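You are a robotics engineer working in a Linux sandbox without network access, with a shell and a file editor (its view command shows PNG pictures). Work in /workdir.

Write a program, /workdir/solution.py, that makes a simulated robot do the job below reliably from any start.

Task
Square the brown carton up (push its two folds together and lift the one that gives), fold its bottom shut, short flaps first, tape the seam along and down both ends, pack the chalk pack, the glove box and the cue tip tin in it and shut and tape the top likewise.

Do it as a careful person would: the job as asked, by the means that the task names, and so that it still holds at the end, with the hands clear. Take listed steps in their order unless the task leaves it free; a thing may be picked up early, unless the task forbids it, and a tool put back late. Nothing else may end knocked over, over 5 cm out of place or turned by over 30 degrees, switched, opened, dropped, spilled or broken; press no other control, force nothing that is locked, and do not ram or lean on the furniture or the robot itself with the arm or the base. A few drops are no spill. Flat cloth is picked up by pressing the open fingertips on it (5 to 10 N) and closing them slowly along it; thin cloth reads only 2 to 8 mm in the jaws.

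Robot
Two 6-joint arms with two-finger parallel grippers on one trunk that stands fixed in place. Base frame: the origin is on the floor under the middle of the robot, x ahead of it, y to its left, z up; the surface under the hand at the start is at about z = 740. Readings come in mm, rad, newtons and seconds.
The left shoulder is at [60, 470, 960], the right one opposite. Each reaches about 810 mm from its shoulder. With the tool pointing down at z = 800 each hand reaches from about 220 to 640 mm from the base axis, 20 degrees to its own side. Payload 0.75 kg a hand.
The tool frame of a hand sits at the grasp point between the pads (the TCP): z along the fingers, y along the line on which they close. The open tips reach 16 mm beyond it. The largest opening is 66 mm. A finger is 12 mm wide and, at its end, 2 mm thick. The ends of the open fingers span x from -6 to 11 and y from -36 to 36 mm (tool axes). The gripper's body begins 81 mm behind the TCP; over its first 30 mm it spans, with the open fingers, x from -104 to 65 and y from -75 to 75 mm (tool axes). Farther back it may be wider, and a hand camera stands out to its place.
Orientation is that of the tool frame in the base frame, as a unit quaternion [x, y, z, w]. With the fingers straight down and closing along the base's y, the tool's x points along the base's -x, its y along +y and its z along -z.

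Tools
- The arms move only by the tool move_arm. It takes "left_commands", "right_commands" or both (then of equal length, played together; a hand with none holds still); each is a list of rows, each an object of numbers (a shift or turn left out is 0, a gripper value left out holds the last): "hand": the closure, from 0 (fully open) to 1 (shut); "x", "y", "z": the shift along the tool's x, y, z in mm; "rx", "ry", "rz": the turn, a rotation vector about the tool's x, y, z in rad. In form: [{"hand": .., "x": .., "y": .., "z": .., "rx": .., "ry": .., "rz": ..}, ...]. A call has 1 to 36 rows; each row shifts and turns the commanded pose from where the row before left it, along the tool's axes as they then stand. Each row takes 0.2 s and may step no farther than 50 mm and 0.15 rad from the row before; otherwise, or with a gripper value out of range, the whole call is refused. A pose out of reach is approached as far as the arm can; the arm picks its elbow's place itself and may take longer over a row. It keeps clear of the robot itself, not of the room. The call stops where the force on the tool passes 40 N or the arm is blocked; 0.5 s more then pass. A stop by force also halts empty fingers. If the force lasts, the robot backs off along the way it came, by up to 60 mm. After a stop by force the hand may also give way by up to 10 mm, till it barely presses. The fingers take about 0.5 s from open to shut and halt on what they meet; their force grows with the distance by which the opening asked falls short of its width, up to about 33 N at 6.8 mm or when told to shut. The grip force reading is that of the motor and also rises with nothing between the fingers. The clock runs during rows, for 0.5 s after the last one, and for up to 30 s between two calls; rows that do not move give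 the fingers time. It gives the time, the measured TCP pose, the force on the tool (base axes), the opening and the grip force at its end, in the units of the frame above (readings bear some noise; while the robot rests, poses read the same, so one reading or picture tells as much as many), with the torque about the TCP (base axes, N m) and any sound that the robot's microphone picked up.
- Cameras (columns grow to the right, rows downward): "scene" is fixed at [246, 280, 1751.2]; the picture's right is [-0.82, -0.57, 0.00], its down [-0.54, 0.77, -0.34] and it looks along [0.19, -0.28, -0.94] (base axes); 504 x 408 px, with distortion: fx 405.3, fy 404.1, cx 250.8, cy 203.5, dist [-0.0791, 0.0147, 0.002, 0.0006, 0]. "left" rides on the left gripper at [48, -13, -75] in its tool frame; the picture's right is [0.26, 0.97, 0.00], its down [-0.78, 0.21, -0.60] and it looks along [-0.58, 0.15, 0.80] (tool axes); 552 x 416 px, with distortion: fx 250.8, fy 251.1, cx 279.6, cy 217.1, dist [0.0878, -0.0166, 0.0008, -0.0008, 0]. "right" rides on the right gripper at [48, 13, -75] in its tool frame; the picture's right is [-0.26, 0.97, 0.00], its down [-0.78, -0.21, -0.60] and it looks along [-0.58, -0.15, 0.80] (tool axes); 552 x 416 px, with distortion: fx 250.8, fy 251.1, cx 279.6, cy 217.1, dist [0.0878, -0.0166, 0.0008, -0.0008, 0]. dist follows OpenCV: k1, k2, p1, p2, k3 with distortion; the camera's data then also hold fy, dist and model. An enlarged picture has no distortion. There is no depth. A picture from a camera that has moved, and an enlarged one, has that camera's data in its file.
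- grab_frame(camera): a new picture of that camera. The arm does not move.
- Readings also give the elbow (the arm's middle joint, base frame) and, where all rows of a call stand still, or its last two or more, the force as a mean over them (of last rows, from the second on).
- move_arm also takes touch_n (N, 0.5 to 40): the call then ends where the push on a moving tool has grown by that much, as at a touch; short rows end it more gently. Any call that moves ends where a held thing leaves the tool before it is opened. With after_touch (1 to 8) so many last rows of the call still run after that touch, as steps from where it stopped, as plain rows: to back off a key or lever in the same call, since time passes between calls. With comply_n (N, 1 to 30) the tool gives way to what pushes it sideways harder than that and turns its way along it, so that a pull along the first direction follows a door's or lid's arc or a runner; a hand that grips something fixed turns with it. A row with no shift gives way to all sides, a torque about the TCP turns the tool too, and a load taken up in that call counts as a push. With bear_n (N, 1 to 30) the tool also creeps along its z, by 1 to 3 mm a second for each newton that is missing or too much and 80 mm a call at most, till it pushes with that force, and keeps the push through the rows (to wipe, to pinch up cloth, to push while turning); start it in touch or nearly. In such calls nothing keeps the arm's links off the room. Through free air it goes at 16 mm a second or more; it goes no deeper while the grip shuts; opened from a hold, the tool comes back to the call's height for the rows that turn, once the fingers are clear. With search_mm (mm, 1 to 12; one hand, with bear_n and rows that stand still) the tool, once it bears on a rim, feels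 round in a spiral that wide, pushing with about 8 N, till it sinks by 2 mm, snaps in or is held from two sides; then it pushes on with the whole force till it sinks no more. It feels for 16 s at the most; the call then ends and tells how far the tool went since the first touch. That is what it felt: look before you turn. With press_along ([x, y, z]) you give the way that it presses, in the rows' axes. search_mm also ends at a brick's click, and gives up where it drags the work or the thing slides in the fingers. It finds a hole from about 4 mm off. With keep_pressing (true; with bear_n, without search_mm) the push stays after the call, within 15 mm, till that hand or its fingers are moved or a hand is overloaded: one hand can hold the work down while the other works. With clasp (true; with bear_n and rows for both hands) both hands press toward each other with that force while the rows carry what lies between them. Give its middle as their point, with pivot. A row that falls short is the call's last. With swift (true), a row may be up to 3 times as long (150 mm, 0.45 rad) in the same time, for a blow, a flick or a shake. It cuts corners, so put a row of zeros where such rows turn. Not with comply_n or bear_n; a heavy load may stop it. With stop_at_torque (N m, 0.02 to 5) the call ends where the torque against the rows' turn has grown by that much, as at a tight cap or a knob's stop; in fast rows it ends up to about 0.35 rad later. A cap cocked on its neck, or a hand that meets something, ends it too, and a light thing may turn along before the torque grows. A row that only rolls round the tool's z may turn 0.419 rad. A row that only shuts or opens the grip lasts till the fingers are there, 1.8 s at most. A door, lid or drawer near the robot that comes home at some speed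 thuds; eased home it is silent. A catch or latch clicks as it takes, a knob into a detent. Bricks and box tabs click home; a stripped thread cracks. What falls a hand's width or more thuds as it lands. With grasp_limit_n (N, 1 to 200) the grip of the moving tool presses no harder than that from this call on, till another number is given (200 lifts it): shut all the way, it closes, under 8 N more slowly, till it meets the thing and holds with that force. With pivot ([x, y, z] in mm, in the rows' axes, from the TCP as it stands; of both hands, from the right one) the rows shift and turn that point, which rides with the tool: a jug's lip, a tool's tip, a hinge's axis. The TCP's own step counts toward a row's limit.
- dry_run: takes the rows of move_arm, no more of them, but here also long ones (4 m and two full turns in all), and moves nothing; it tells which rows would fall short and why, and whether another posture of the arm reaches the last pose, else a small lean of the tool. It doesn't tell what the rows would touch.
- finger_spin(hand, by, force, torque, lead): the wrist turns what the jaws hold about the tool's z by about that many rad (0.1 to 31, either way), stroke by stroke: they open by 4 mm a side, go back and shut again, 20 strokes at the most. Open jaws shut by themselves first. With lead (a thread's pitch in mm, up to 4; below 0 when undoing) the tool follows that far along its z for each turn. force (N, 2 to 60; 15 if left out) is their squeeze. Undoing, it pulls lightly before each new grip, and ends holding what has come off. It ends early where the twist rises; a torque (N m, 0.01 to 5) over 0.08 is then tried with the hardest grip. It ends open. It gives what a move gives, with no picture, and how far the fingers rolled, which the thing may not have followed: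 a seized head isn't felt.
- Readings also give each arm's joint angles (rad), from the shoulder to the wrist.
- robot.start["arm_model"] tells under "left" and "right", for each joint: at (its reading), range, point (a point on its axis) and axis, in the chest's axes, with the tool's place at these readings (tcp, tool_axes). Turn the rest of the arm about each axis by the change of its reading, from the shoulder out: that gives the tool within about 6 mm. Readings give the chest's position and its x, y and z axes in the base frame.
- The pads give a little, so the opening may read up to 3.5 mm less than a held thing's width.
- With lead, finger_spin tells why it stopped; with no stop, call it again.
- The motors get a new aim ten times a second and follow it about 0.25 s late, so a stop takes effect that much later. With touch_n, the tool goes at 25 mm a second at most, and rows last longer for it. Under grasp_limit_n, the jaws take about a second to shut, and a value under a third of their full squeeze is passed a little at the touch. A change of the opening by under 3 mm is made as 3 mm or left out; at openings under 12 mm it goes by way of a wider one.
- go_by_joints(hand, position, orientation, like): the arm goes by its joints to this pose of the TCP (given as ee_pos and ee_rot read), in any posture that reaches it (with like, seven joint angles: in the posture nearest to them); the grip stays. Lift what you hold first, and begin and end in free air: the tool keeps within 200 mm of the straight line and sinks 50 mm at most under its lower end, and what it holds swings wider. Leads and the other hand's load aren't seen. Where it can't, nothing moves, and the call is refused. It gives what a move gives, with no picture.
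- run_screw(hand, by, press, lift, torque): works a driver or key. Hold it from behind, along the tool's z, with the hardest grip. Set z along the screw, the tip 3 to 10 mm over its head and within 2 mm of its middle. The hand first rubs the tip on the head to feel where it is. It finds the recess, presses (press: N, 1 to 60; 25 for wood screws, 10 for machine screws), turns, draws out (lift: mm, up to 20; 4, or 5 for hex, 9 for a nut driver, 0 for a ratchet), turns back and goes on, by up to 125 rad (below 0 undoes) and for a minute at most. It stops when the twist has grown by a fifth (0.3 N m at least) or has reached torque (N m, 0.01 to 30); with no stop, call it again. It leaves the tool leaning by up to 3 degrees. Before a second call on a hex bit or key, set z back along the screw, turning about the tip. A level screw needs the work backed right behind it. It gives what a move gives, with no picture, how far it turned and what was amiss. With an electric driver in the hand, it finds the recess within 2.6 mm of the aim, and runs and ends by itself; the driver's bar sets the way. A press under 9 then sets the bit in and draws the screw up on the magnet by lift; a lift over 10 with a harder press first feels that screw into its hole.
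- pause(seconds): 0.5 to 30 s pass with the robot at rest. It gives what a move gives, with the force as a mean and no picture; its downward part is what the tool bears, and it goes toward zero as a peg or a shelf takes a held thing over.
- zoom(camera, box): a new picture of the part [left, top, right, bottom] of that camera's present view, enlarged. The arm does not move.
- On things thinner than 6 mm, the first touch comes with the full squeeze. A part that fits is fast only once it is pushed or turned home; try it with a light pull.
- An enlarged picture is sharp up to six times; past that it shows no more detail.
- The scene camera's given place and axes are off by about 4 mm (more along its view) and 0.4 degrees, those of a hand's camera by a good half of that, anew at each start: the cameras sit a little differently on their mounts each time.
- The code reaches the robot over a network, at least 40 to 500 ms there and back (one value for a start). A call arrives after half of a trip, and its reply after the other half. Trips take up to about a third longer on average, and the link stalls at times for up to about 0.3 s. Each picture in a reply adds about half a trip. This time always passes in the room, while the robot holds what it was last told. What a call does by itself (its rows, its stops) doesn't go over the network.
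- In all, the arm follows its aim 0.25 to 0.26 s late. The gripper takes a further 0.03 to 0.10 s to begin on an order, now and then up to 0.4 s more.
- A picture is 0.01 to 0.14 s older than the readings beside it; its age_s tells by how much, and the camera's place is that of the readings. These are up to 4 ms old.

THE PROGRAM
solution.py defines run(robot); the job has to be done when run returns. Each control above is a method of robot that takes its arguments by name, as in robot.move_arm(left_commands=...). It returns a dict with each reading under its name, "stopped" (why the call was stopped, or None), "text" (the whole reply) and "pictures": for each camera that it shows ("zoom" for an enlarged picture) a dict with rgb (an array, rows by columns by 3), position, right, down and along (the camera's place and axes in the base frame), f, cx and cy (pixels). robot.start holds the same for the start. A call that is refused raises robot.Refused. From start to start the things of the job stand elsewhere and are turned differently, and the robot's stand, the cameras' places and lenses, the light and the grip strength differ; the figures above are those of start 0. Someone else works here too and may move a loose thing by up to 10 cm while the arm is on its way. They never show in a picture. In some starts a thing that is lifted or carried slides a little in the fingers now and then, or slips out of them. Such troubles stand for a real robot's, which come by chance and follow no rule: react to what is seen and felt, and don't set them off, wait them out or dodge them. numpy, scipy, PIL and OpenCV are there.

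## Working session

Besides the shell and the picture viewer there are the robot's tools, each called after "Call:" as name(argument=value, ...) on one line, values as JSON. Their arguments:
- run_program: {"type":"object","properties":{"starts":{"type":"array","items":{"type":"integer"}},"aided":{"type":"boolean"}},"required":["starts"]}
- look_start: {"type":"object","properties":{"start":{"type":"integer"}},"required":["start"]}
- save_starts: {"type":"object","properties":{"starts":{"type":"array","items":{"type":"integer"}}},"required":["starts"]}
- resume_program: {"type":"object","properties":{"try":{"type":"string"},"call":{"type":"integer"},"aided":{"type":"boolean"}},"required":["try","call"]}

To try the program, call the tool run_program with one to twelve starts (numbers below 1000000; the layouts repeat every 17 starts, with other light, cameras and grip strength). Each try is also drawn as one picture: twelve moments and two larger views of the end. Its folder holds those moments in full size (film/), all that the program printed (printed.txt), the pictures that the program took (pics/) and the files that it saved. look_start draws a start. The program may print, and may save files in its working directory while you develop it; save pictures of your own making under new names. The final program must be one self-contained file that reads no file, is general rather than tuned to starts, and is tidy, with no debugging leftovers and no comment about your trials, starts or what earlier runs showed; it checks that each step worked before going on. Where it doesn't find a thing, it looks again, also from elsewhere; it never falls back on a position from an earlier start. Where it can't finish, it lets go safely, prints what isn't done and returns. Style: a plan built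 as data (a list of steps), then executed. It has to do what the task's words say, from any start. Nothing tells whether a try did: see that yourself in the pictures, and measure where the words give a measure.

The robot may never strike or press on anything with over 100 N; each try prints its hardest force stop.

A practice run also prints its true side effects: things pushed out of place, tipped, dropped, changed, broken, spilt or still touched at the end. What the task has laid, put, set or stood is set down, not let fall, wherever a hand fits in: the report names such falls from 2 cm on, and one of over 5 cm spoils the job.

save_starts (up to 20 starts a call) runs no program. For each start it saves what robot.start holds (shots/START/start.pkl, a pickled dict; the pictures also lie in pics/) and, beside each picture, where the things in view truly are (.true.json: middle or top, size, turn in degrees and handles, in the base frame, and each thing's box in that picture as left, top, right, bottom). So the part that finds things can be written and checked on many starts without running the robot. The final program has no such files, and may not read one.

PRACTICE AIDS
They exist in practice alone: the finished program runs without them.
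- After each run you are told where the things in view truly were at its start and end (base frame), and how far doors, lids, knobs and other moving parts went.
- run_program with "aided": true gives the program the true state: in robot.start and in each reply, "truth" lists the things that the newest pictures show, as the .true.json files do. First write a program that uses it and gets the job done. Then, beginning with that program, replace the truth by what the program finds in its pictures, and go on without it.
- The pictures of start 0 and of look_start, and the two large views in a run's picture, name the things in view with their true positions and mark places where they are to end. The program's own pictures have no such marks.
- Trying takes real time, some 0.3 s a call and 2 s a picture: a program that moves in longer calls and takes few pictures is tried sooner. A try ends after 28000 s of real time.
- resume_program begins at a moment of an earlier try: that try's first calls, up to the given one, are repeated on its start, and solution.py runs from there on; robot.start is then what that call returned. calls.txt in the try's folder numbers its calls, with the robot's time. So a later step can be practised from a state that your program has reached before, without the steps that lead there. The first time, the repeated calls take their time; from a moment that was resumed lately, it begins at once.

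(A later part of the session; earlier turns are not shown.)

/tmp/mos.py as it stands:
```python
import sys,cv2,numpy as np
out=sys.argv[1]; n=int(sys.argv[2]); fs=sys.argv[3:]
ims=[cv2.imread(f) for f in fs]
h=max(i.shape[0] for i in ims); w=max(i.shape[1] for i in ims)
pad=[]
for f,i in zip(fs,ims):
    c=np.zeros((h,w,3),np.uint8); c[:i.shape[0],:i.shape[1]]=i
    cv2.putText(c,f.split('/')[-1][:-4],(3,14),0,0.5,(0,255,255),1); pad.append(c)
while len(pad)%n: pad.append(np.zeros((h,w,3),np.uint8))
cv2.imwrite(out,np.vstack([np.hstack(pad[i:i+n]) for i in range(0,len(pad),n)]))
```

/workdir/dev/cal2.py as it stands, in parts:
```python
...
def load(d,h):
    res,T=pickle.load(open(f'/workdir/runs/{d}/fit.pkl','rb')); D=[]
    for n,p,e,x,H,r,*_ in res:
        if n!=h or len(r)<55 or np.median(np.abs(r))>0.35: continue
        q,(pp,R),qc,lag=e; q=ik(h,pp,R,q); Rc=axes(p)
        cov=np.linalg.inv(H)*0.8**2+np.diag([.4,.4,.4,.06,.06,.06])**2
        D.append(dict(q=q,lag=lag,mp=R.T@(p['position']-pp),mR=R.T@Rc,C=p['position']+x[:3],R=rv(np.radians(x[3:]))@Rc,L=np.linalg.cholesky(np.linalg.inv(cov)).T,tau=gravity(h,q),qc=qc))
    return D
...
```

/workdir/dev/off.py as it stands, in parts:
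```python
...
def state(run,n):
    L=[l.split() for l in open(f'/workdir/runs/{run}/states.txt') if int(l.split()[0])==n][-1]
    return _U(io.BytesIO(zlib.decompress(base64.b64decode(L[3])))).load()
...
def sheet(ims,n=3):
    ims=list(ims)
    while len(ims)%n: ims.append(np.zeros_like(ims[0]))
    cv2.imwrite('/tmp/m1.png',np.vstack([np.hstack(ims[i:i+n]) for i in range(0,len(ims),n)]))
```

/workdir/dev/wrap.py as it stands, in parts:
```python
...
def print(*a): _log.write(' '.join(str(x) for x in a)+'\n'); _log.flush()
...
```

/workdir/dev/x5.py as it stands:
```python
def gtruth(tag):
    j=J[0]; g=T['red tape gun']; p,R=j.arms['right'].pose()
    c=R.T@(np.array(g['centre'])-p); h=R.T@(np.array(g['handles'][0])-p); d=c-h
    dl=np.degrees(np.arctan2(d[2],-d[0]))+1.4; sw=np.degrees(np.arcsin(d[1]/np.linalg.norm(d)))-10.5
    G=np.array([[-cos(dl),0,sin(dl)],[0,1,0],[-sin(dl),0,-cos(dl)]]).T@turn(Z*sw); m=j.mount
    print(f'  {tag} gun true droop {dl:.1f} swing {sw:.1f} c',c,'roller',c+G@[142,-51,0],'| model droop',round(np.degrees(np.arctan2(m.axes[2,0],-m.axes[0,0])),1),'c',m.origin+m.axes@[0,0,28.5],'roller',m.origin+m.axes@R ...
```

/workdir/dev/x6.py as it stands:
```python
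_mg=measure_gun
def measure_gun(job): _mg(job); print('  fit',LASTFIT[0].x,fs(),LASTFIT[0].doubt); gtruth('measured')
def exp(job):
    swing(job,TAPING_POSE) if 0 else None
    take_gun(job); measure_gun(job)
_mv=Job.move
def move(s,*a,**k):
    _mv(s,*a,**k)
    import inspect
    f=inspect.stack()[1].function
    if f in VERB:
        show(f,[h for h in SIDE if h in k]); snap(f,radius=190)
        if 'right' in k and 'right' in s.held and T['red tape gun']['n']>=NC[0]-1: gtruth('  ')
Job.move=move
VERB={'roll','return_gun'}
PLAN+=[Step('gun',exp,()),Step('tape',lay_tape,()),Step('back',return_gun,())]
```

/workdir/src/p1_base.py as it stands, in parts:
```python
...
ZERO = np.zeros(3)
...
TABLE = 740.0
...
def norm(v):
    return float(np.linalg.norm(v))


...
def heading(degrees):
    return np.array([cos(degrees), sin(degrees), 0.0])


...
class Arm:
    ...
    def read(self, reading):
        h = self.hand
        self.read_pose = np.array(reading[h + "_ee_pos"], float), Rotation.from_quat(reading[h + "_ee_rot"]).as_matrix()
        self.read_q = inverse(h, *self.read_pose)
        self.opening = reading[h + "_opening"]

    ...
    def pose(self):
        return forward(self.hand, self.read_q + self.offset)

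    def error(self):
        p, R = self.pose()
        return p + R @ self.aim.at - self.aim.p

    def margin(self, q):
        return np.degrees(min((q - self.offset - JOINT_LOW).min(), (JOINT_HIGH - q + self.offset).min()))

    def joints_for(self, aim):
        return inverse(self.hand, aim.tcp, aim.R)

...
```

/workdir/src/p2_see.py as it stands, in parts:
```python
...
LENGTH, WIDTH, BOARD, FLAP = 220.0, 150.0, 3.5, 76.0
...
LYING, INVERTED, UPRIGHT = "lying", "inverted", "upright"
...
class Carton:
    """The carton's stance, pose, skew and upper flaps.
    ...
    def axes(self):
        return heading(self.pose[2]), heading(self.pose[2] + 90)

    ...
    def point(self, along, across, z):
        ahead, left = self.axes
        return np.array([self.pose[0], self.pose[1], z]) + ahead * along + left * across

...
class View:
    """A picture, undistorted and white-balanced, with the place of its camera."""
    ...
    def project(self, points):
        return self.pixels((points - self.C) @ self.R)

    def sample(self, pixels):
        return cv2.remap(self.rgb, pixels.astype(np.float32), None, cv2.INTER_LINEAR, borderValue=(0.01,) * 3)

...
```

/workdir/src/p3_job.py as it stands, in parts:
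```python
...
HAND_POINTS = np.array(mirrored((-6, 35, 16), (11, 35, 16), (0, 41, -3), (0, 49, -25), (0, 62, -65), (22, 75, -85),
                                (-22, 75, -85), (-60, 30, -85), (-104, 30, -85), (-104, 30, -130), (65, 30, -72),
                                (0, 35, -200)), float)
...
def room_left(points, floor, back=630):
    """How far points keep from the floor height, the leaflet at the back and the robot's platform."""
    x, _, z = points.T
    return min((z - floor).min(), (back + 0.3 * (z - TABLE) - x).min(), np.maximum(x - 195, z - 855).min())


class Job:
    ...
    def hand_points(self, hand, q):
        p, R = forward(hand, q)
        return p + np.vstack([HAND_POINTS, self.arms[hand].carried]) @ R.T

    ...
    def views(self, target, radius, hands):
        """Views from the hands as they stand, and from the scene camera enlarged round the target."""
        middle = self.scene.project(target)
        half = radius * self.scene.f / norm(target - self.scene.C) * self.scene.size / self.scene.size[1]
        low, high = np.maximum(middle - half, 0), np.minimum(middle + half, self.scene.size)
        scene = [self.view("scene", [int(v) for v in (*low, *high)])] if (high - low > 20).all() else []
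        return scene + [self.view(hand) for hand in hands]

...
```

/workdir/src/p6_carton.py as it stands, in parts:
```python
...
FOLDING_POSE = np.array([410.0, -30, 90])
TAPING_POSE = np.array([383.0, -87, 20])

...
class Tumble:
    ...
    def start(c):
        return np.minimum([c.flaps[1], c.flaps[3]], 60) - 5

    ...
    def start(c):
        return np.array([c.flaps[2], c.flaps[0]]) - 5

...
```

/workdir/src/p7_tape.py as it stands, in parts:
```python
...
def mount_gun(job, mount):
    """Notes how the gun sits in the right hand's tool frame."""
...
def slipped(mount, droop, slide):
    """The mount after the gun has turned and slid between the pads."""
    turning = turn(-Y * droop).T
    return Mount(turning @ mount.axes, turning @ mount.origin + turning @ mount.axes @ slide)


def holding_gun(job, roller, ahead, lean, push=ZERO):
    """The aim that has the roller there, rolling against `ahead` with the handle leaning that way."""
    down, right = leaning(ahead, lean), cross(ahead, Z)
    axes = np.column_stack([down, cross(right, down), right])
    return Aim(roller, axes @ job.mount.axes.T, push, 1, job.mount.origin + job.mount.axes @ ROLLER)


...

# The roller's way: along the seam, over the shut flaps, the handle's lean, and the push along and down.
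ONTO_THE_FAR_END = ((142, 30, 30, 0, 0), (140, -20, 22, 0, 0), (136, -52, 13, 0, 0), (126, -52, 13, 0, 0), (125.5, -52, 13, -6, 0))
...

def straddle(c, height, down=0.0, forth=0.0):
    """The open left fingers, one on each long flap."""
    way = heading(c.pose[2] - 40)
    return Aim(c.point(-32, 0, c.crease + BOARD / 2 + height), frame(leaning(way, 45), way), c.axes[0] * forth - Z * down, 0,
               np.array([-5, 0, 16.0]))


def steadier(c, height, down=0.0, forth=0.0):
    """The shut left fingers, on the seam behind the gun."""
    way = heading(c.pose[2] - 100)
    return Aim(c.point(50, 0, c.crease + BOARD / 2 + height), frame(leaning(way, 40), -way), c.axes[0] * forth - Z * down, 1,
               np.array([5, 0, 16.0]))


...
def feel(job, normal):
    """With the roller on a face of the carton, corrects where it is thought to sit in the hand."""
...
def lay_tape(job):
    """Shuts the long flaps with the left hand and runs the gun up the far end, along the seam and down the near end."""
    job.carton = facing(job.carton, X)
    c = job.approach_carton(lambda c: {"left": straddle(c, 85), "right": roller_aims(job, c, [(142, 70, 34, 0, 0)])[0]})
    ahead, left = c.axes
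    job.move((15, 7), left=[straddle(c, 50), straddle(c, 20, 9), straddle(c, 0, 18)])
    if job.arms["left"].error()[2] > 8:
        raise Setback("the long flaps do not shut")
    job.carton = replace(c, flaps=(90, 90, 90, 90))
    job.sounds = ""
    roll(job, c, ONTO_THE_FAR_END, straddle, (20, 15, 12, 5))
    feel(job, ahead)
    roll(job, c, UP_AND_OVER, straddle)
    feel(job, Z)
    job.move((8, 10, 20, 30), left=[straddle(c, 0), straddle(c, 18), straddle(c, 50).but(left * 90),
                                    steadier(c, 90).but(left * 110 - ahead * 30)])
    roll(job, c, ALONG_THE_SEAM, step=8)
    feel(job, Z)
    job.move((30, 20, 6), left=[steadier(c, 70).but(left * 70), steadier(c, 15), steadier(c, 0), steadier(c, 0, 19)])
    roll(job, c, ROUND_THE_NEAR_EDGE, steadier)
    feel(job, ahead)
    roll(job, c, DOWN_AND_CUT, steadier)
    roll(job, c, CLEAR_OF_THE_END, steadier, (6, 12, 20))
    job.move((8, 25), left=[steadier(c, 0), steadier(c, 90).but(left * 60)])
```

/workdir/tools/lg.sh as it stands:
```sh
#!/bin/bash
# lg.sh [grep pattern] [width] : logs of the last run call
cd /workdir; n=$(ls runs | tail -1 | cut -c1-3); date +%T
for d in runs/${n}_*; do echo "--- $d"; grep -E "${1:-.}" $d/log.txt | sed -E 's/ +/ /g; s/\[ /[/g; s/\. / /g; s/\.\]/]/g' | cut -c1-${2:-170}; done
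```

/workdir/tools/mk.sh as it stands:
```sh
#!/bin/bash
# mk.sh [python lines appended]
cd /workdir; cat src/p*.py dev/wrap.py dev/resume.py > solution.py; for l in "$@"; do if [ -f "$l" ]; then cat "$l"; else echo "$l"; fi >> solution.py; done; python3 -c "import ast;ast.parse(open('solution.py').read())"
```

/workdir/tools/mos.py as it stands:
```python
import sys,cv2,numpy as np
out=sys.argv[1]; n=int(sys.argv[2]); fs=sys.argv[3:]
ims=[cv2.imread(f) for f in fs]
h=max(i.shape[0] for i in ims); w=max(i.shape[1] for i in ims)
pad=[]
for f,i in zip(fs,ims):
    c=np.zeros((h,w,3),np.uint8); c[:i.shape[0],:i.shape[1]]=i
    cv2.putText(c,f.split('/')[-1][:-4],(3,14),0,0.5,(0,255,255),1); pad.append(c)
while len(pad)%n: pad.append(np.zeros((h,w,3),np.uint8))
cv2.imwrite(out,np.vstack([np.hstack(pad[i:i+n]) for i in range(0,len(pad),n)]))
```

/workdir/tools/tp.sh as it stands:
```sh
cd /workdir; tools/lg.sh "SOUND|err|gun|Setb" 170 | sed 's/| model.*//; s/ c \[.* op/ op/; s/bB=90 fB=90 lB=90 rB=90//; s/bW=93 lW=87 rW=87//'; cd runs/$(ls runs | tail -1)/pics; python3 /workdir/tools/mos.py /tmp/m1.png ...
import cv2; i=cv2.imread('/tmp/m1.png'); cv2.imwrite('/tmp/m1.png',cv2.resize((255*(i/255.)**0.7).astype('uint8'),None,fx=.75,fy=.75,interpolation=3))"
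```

View /tmp/m1.png

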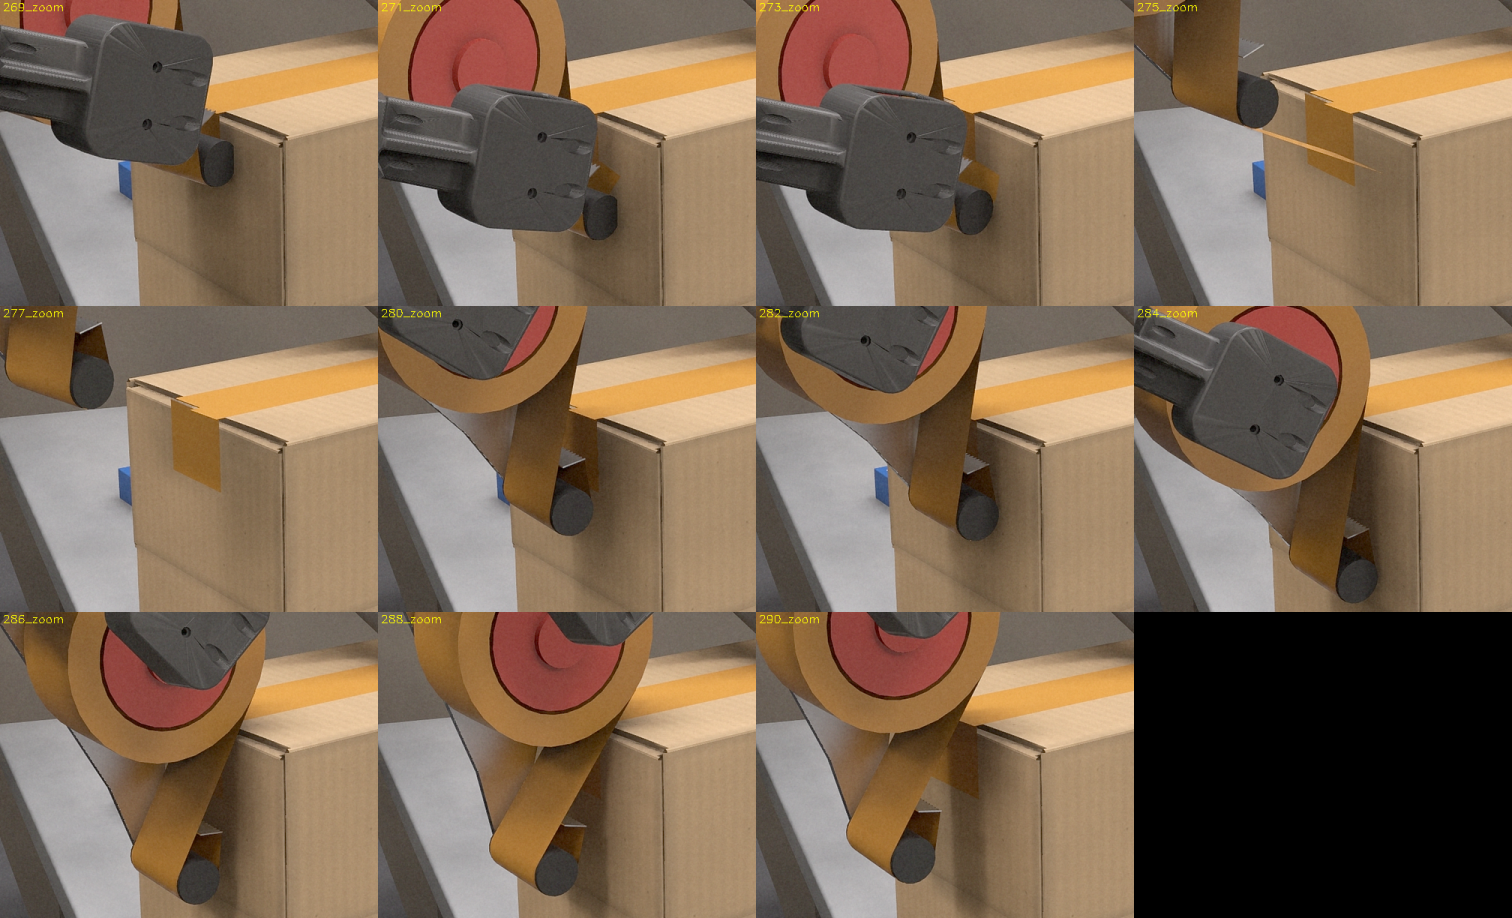

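```bash
cd /workdir && python3 - <<'E'
s=open('src/p7_tape.py').read()
a=s.index("# The roller's way"); b=s.index('def straddle')
s=s[:a]+'''# The roller's way: along the seam, over the shut flaps, the handle's lean and veer, and the push along and down.
ONTO_THE_FAR_END = ((142, 30, 30, 0, 0, 0), (140, -20, 22, 0, 0, 0), (136, -48, 14, 0, 0, 0), (126, -48, 14, 0, 0, 0),
                    (125.5, -48, 14, 0, -6, 0))
UP_AND_OVER = ((125.5, -48, 14, 0, -7, 0), (125.5, -28, 19, 0, -7, 0), (125.5, -8, 24, 0, -6, 0), (124, 6, 26, 0, -2, -1),
               (116, 17, 27, 0, 0, -1), (104, 15, 26, 0, 0, 0), (99, 12, 26, 0, -1, 9), (55, 12, 24, 0, -1, 10))
ALONG_THE_SEAM = ((-70, 12, 47, 3, -1, 9),)
ROUND_THE_NEAR_EDGE = ((-104, 12, 50, 4, -1, 8), (-118, 9, 50, 5, 0, 6), (-127, 4, 50, 6, 0, 3), (-133, 0, 54, 14, 0, 0),
                       (-133, -6, 69, 14, 0, 0), (-126, -10, 70, 14, 6, 0))
DOWN_AND_CUT = ((-126, -46, 70, 14, 6, 0), (-126, -46, 45, 10, 5, 0), (-131, -46, 29, 6, 4, 0))
CLEAR_OF_THE_END = ((-145, -42, 32, 6, 0, 0), (-155, -20, 34, 6, 0, 0), (-155, 60, 34, 6, 0, 0))


def roller_aims(job, c, way):
    return [holding_gun(job, c.point(along, 0, c.crease + BOARD / 2 + height), heading(c.pose[2] + veer), lean,
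                        c.axes[0] * forth - Z * down) for along, height, lean, veer, forth, down in way]


'''+s[b:]
s=s.replace("[(142, 70, 34, 0, 0)]","[(142, 70, 34, 0, 0, 0)]")
open('src/p7_tape.py','w').write(s)
E
cat > dev/t19.py <<'E'
exec(open('dev/off.py').read())
import itertools
from multiprocessing import Pool
job=state('040_start14',8); A=job.arms; m0=job.mount
for a in A.values(): a.offset=np.zeros(6)
def ev(arg):
    tp,vf,vn=arg; far=[];near=[];room=[];lf=[]
    for stance in (INVERTED,UPRIGHT):
      for dr in (-3,4):
        mount_gun(job,slipped(m0,dr,ZERO))
        for d in ((8,0,2.5),(-8,0,-2.5),(0,8,-2.5),(0,-8,2.5),(-6,-6,0),(6,6,0)):
            c=Carton(stance,np.array(tp,float)+d)
            F=[(142,70,34,vf,0,0),(142,30,30,vf,0,0),(136,-48,14,vf,0,0),(125,-8,24,vf,0,0),(116,17,27,vf/2,0,0),(55,12,24,0,0,0)]
            N=[(-118,9,50,vn/3,0,0),(-133,0,54,vn,0,0),(-133,-6,69,vn,0,0),(-126,-46,70,vn,0,0),(-131,-46,29,vn/2,0,0),(-155,60,34,vn/2,0,0)]
            far.append(min(A['right'].margin(A['right'].joints_for(a)) for a in roller_aims(job,c,F)))
            qs=[A['right'].joints_for(a) for a in roller_aims(job,c,N)]
            near.append(min(map(A['right'].margin,qs))); room.append(room_left(job.hand_points('right',qs[3]),TABLE))
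            if dr==4: lf.append(min(A['left'].margin(A['left'].joints_for(a)) for a in (straddle(c,85),straddle(c,0),steadier(c,0),steadier(c,70))))
    return arg,round(min(far)),round(min(near)),round(min(room)),round(min(lf))
if __name__=='__main__':
    args=[((x,y,h),vf,vn) for x in (370,385,400,415,430) for y in (-110,-85,-60,-35) for h in (10,15,20,25,30) for vf in (0,-10) for vn in (10,16,22)]
    R=Pool().map(ev,args); R.sort(key=lambda r:-min(r[1],r[2]+3,r[4]))
    for r in R[:14]: print(r)
    print([r for r in R if r[0][1]==0][:6])
E
time python3 dev/t19.py
```

```text
(((385, -60, 20), -10, 22), 15, 7, -20, 24)
(((370, -60, 25), -10, 22), 14, 6, -20, 21)
(((400, -85, 20), -10, 22), 16, 6, -20, 14)
(((370, -60, 20), -10, 22), 23, 5, -20, 25)
(((385, -60, 20), -10, 16), 15, 5, -20, 24)
(((400, -85, 15), 0, 22), 8, 5, -20, 16)
(((400, -85, 15), -10, 22), 24, 5, -20, 16)
(((370, -85, 25), -10, 22), 24, 4, -20, 9)
(((370, -60, 25), -10, 16), 14, 4, -20, 21)
(((370, -35, 20), -10, 22), 13, 4, -20, 24)
(((370, -85, 25), 0, 22), 6, 4, -20, 9)
(((370, -60, 20), 0, 16), 6, 3, -20, 25)
(((370, -60, 20), 0, 22), 6, 5, -20, 25)
(((370, -60, 20), -10, 16), 23, 3, -20, 25)
[(((400, -85, 15), 0, 22), 8, 5, -20, 16), (((370, -85, 25), 0, 22), 6, 4, -20, 9), (((370, -60, 20), 0, 16), 6, 3, -20, 25), (((370, -60, 20), 0, 22), 6, 5, -20, 25), (((385, -85, 15), 0, 22), 19, 3, -20, 22), (((385, -85, 20), 0, 22), 7, 3, -20, 18)]
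real	0m12.519s
user	0m17.760s
sys	0m0.140s
```

```bash
cd /workdir && ls shots | head -30 | tr '\n' ' '; cat > dev/t20.py <<'E'
exec(open('dev/off.py').read())
ims=[]
for st in (14,3,5,8,11,1):
    d=pickle.load(open(f'shots/{st}/start.pkl','rb')); v=View('scene',d['pictures']['scene'],np.full(3,135.),None)
    im=np.clip((v.rgb[...,::-1]*0.55)**0.6*255,0,255).astype(np.uint8).copy(); print(st,v.C)
    for x,z,col in ((170,830,(0,255,255)),(170,740,(0,255,0))):
        for p in v.project(np.array([[x,y,z] for y in range(-600,601,100)],float)): cv2.circle(im,tuple(map(int,p)),2,col,-1)
    ims.append(cv2.resize(im,(560,450)))
sheet(ims)
E
python3 dev/t20.py
```

```text
0 1 10 11 12 13 14 15 16 2 3 4 5 6 7 8 9 14 [ 110.7 -803.9 1118.4]
3 [  87.7  314.3 2061.4]
5 [  83.7 -803.3 1037.8]
8 [  72.8 -770.3 1083.5]
11 [ 108.5 -783.6 1077.3]
1 [ 136.7   21.4 1803.6]
```

View /tmp/m1.png

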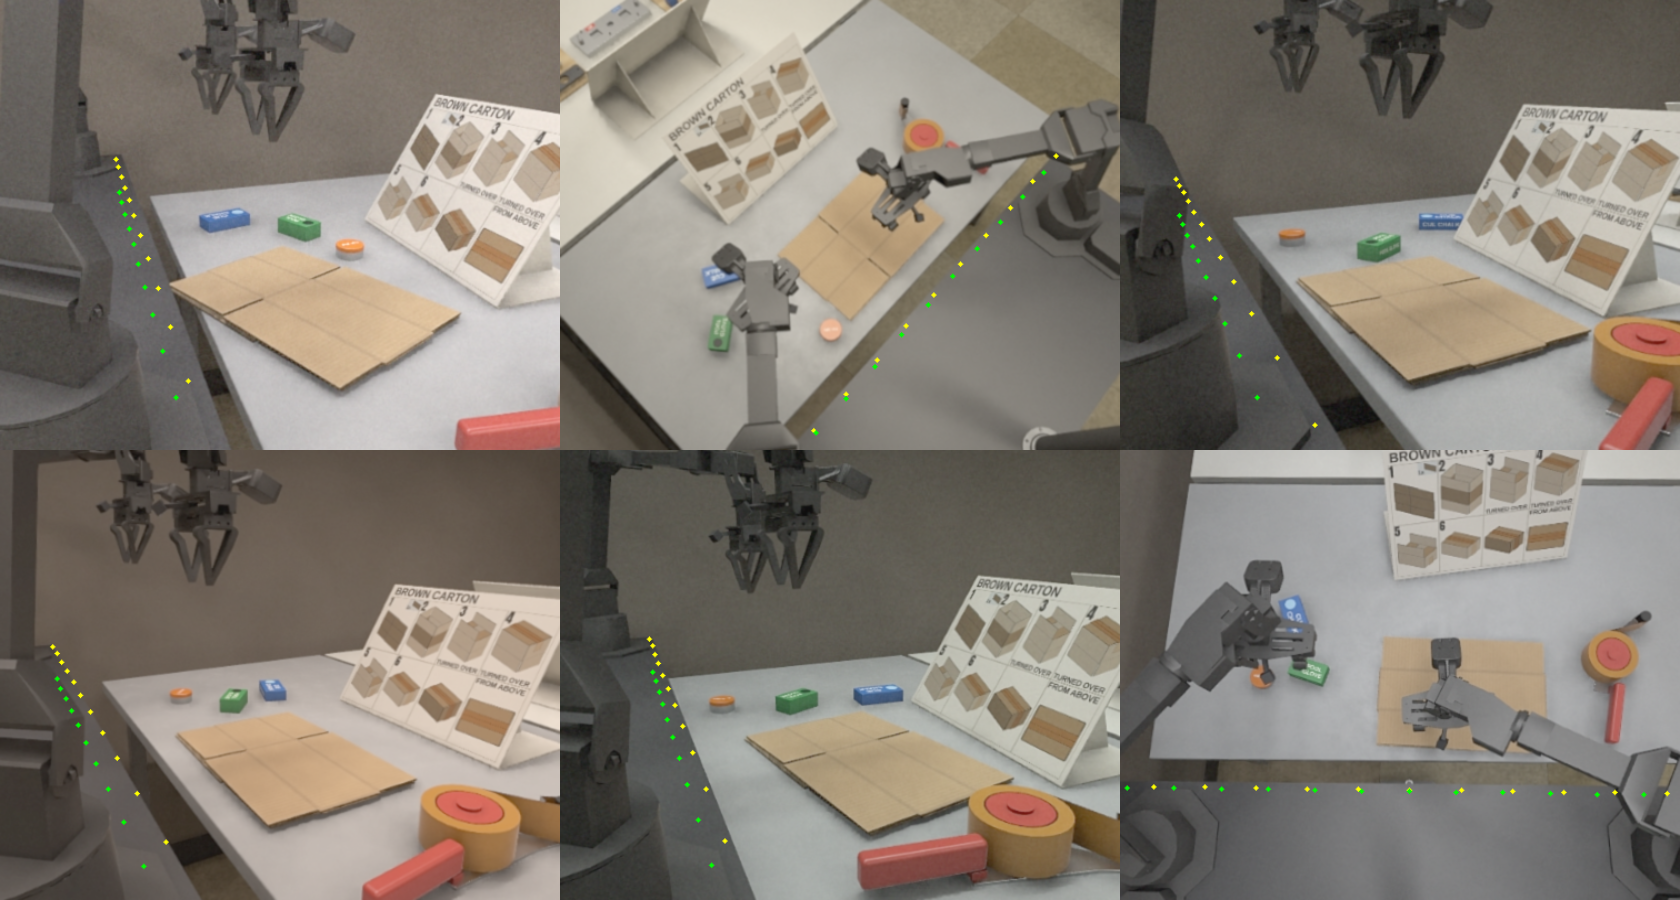

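```bash
cd /workdir && cat > dev/t20.py <<'E'
exec(open('dev/off.py').read())
V=[View('scene',pickle.load(open(f'shots/{st}/start.pkl','rb'))['pictures']['scene'],np.full(3,135.),None) for st in range(17)]
ys=np.arange(-400,401,10.); out=[]
for x in range(160,200,3):
  for z in range(760,850,5):
    s=0
    for v in V:
        P=np.column_stack([ys*0+x,ys,ys*0+z]); a=v.project(P); b=v.project(P+X); n=b-a; n/=np.linalg.norm(n,axis=1)[:,None]
        ok=(a>5).all(1)&(a<v.size-5).all(1)
        if ok.sum()<10: continue
        d=np.log(0.05+v.sample((a+n*1.5)[None,ok]))-np.log(0.05+v.sample((a-n*1.5)[None,ok]))
        s+=min(np.median(np.linalg.norm(d[0],axis=1)),0.25)
    out.append((round(s,2),x,z))
print(sorted(out)[::-1][:10])
job=state('040_start14',8); c=Carton(UPRIGHT,np.array([385,-60,20.]))
q=job.arms['right'].joints_for(roller_aims(job,c,[(-126,-46,70,16,0,0)])[0]); P=job.hand_points('right',q); k=np.argsort(P[:,2])[:6]
print(np.c_[P[k],np.vstack([HAND_POINTS,job.arms['right'].carried])[k]].round())
E
python3 dev/t20.py
```

```text
[(np.float32(3.23), 181, 805), (np.float32(3.19), 181, 800), (np.float32(3.12), 181, 810), (np.float32(3.09), 184, 795), (np.float32(3.06), 187, 815), (np.float32(3.06), 184, 825), (np.float32(3.03), 187, 820), (np.float32(3.02), 184, 800), (np.float32(2.99), 184, 790), (np.float32(2.98), 181, 840)]
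[[ 261.  -77.  795. -150.  -35.  130.]
 [ 290. -116.  795. -179.  -34.   91.]
 [ 132. -290.  837.  -22.  -75.  -85.]
 [  89. -288.  849.   22.  -75.  -85.]
 [ 114. -267.  851.    0.  -62.  -65.]
 [ 223. -285.  855. -104.  -30.  -85.]]
```

```bash
cd /workdir && python3 - <<'E'
s=open('src/p7_tape.py').read()
a=s.index("ONTO_THE_FAR_END = "); b=s.index('def roller_aims')
s=s[:a]+'''OVER_THE_FAR_END = ((142, 70, 34, -8, 0, 0),)
ONTO_THE_FAR_END = ((142, 30, 30, -8, 0, 0), (140, -20, 22, -8, 0, 0), (136, -48, 14, -8, 0, 0), (126, -48, 14, -8, 0, 0),
                    (125.5, -48, 14, -8, -6, 0))
UP_AND_OVER = ((125.5, -48, 14, -8, -7, 0), (125.5, -28, 19, -8, -7, 0), (125.5, -8, 24, -8, -6, 0), (124, 6, 26, -7, -2, -1),
               (116, 17, 27, -5, 0, -1), (104, 15, 26, -3, 0, 0), (99, 12, 26, -2, -1, 9), (55, 12, 24, 0, -1, 10))
ALONG_THE_SEAM = ((-70, 12, 47, 3, -1, 9),)
ROUND_THE_NEAR_EDGE = ((-104, 12, 50, 4, -1, 8), (-118, 9, 50, 5, 0, 6), (-127, 4, 50, 7, 0, 3), (-133, 0, 54, 16, 0, 0),
                       (-133, -6, 69, 16, 0, 0), (-126, -10, 70, 16, 6, 0))
DOWN_AND_CUT = ((-126, -46, 70, 16, 6, 0), (-126, -46, 45, 10, 5, 0), (-131, -46, 29, 6, 4, 0))
CLEAR_OF_THE_END = ((-145, -42, 32, 6, 0, 0), (-155, -20, 34, 6, 0, 0), (-155, 60, 34, 6, 0, 0))


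'''+s[b:]
s=s.replace("[(142, 70, 34, 0, 0, 0)]","OVER_THE_FAR_END")
s=s.replace('''    roll(job, c, ROUND_THE_NEAR_EDGE, steadier)
    feel(job, ahead)
''','''    roll(job, c, ROUND_THE_NEAR_EDGE, steadier)
''')
open('src/p7_tape.py','w').write(s)
s=open('src/p3_job.py').read()
s=s.replace("np.maximum(x - 195, z - 855)","np.maximum(x - 200, z - 835)")
open('src/p3_job.py','w').write(s)
s=open('src/p6_carton.py').read()
s=s.replace("TAPING_POSE = np.array([383.0, -87, 20])","TAPING_POSE = np.array([385.0, -65, 20])")
open('src/p6_carton.py','w').write(s)
E
cat > dev/x7.py <<'E'
VERB=set()
_roll=roll
def steps(job,c,way,holder=steadier,pic=True):
    for w in way:
        _roll(job,c,[w],holder,6); a=job.arms['right']; e=a.error()
        print(w,'err',np.array([e@c.axes[0],e@c.axes[1],e[2]]),'rot',np.degrees(Rotation.from_matrix(a.pose()[1]@a.aim.R.T).as_rotvec())@np.array([*c.axes,Z]).T,np.degrees(a.q).round())
        if pic:
            job.views(c.point(-120,0,c.crease-25),90,()); 
            if T['red tape gun']['n']>=NC[0]-1: gtruth('')
ROUND_THE_NEAR_EDGE=tuple(w[:2]+(min(w[2],66),)+w[3:] for w in ROUND_THE_NEAR_EDGE)
DOWN_AND_CUT=tuple(w[:2]+(min(w[2],66),)+w[3:] for w in DOWN_AND_CUT)
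def roll(job,c,way,holder=None,step=6):
    if way in (DOWN_AND_CUT,CLEAR_OF_THE_END): return steps(job,c,way)
    _roll(job,c,way[:-1] or way,holder,step); steps(job,c,way[-1:],holder)
LAST=9
E
python3 tools/res.py 040_start14 8; tools/mk.sh dev/x5.py dev/x6.py dev/x7.py
```

```text
/workdir/runs/040_start14 call 212 t 328.3 ['212 328.5 s grab_frame']
```

Call:
resume_program(try="040_start14", call=212, aided=true)

```text
start 14: the program ran to its end; ended at 409 s after 40 calls; force stops 0; side effects: none; picture: runs/047_start14/film.png
truly, at the start (base frame, mm): brown carton middle [351.0, -79.0, 742.0], turned -67.0 degrees; chalk pack middle [354.0, 232.0, 753.0], turned -168.0 degrees; brown carton inside top [310.0, -96.0, 818.0], turned -67.0 degrees; glove box middle [481.0, 130.0, 756.0], turned 114.0 degrees; cue tip tin middle [527.0, -5.0, 752.0], turned 6.0 degrees; brown carton front bottom flap middle [269.0, -113.0, 742.0], turned to 0.0 degrees (shut 90.0, open 0.0); brown carton left bottom flap middle [260.0, -79.0, 748.0], turned to 0.0 degrees (shut 90.0, open 0.0); brown carton left wall middle [338.0, -47.0, 748.0], turned to 2.0 degrees (shut 90.0, open 0.0); brown carton back wall middle [409.0, -218.0, 751.0], turned to 178.0 degrees (shut 90.0, open 0.0); brown carton back bottom flap middle [327.0, -252.0, 751.0], turned to 0.0 degrees (shut 90.0, open 0.0); brown carton left top flap middle [416.0, -14.0, 748.0], turned to 0.0 degrees (shut 90.0, open 0.0); brown carton front top flap middle [434.0, -45.0, 742.0], turned to 0.0 degrees (shut 90.0, open 0.0); brown carton right bottom flap middle [344.0, -283.0, 744.0], turned to -0.0 degrees (shut 90.0, open 0.0); brown carton right wall middle [423.0, -250.0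, 744.0], turned to 2.0 degrees (shut 90.0, open 0.0); brown carton back top flap middle [491.0, -184.0, 751.0], turned to 0.0 degrees (shut 90.0, open 0.0); brown carton right top flap middle [501.0, -218.0, 744.0], turned to -0.0 degrees (shut 90.0, open 0.0)
truly, at the end (base frame, mm): brown carton middle [405.0, -162.0, 866.0], turned 21.0 degrees; chalk pack middle [354.0, 232.0, 753.0], turned -168.0 degrees; brown carton inside top [378.0, -91.0, 911.0], turned 21.0 degrees; glove box middle [494.0, 218.0, 756.0], turned 120.0 degrees; brown carton back bottom flap middle [370.0, -52.0, 917.0], turned to 90.3 degrees (shut 90.0, open 0.0); brown carton right bottom flap middle [449.0, -62.0, 913.0], turned to 90.0 degrees (shut 90.0, open 0.0); brown carton front bottom flap middle [391.0, -127.0, 917.0], turned to 90.3 degrees (shut 90.0, open 0.0); brown carton back wall middle [357.0, -16.0, 866.0], turned to 92.6 degrees (shut 90.0, open 0.0); brown carton left bottom flap middle [312.0, -117.0, 913.0], turned to 90.2 degrees (shut 90.0, open 0.0); brown carton left wall middle [276.0, -129.0, 866.0], turned to 87.4 degrees (shut 90.0, open 0.0); brown carton front top flap middle [404.0, -162.0, 778.0], turned to 0.9 degrees (shut 90.0, open 0.0); brown carton left top flap middle [276.0, -129.0, 782.0], turned to -0.0 degrees (shut 90.0, open 0.0); red tape gun middle [547.0, -499.0, 769.0], turned -10.0 degrees; leaflet middle [736.0, -53.0, 873.0], turned -91.0 degrees
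truly, parts that move: brown carton front bottom flap turns from 90 (shut) to 0 (open) degrees: 0 at the start, 0 to 90.3 on the way, 90.3 at the end; brown carton left bottom flap turns from 90 (shut) to 0 (open) degrees: 0 at the start, 0 to 90.2 on the way, 90.2 at the end; brown carton left wall turns from 90 (shut) to 0 (open) degrees: 2 at the start, 2 to 87.4 on the way, 87.4 at the end; brown carton back wall turns from 90 (shut) to 0 (open) degrees: 178 at the start, 92.6 to 178 on the way, 92.6 at the end; brown carton back bottom flap turns from 90 (shut) to 0 (open) degrees: 0 at the start, 0 to 90.3 on the way, 90.3 at the end; brown carton left top flap turns from 90 (shut) to 0 (open) degrees: 0 at the start, 0 to 0 on the way, -0 at the end; brown carton front top flap turns from 90 (shut) to 0 (open) degrees: 0 at the start, -1 to 1.9 on the way, 0.9 at the end; brown carton right bottom flap turns from 90 (shut) to 0 (open) degrees: -0 at the start, -0 to 90 on the way, 90 at the end
```

```bash
/workdir/tools/tp.sh 9 | cut -c1-110
```

```text
15:31:07
--- runs/047_start14
 carton #216 [378.8 -93.6 19.9 92.3 50.5 83.9 51.5 84 ] n159 s0.98 d0.8 err [-0.9 2.3 -0.1] bB=53 fB=53 lB=89 
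(125.5, -48, 14, -8, -6, 0) err [-7.9 -1.7 -12.6] rot [0.4 2.9 -0.5] [31 30 62 52 64 89]
 gun true droop 39.1 swing 2.5 c [-36.4 22.4 14.4] roller [-148.3 -22.3 105.3] 
 SOUND heard 346.8 rip, rip
 SOUND heard 348.8 rip
(55, 12, 24, 0, -1, 10) err [-4.1 -3.7 -5.2] rot [-0.1 1.1 -0.3] [33 7 89 56 61 74]
 gun true droop 43.3 swing 3.9 c [-37.3 22.4 18.3] roller [-142.9 -18.8 117.9] 
 SOUND heard 362.0 rip, rip, rip, rip
(-70, 12, 47, 3, -1, 9) err [-5.8 -0 -2.4] rot [1.3 1.2 -0.7] [46 -31 139 75 36 39]
 gun true droop 42.2 swing 4.1 c [-38.8 22.7 18.5] roller [-146.5 -17.9 116.1] 
 SOUND heard 372.7 rip
 SOUND heard 373.7 rip
(-126, -10, 66, 16, 6, 0) err [-1.8 2.3 -1.4] rot [-0 -0.7 0.9] [35 -41 166 98 56 -14]
 gun true droop 40.2 swing 1.7 c [-39.6 18.1 18.4] roller [-149.2 -28.8 111 ] 
 SOUND heard 375.6 rip
(-126, -46, 66, 16, 6, 0) err [-0 1.5 2.3] rot [-0 -1.3 0.8] [35 -28 170 108 59 -32]
 gun true droop 40.0 swing 1.2 c [-39.9 17.5 18.8] roller [-149.5 -30.4 110.8] 
(-126, -46, 45, 10, 5, 0) err [3.4 -3.3 -0.7] rot [-0.4 -1.4 0.3] [43 -33 152 84 44 23]
 gun true droop 39.7 swing 1.2 c [-40.3 18.2 17.9] roller [-150.4 -29.9 109.2] 
 SOUND heard 381.1 snap
(-131, -46, 29, 6, 4, 0) err [5.3 -3.6 0.7] rot [-0.5 -1.5 0.6] [42 -25 137 67 48 54]
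 gun true droop 39.9 swing 0.6 c [-39.9 18.4 18.4] roller [-149.1 -31.1 109.9] 
(-145, -42, 32, 6, 0, 0) err [4.2 -2.9 0.9] rot [-0.1 -1.2 0.2] [45 -31 141 68 45 53]
 gun true droop 39.4 swing 1.3 c [-40.4 19.1 17.2] roller [-151 -28.6 108.1] 
(-155, -20, 34, 6, 0, 0) err [1.9 -3.3 -0.1] rot [-0 -0.6 -0.1] [48 -36 141 63 44 60]
 gun true droop 39.8 swing 1.2 c [-40.1 19 17.5] roller [-150 -28.9 109 ] 
(-155, 60, 34, 6, 0, 0) err [-1.6 -1.2 0.3] rot [0.2 -0.7 0.7] [48 -38 127 51 53 78]
 gun true droop 39.6 swing 0.9 c [-41.1 19.2 16.8] roller [-151.1 -29.7 107.9] 
 tape gun #252 [547.9 -497.6 -10.3] n174 s0.80 d1.5 err [0.9 1.4 -0.3] 
```

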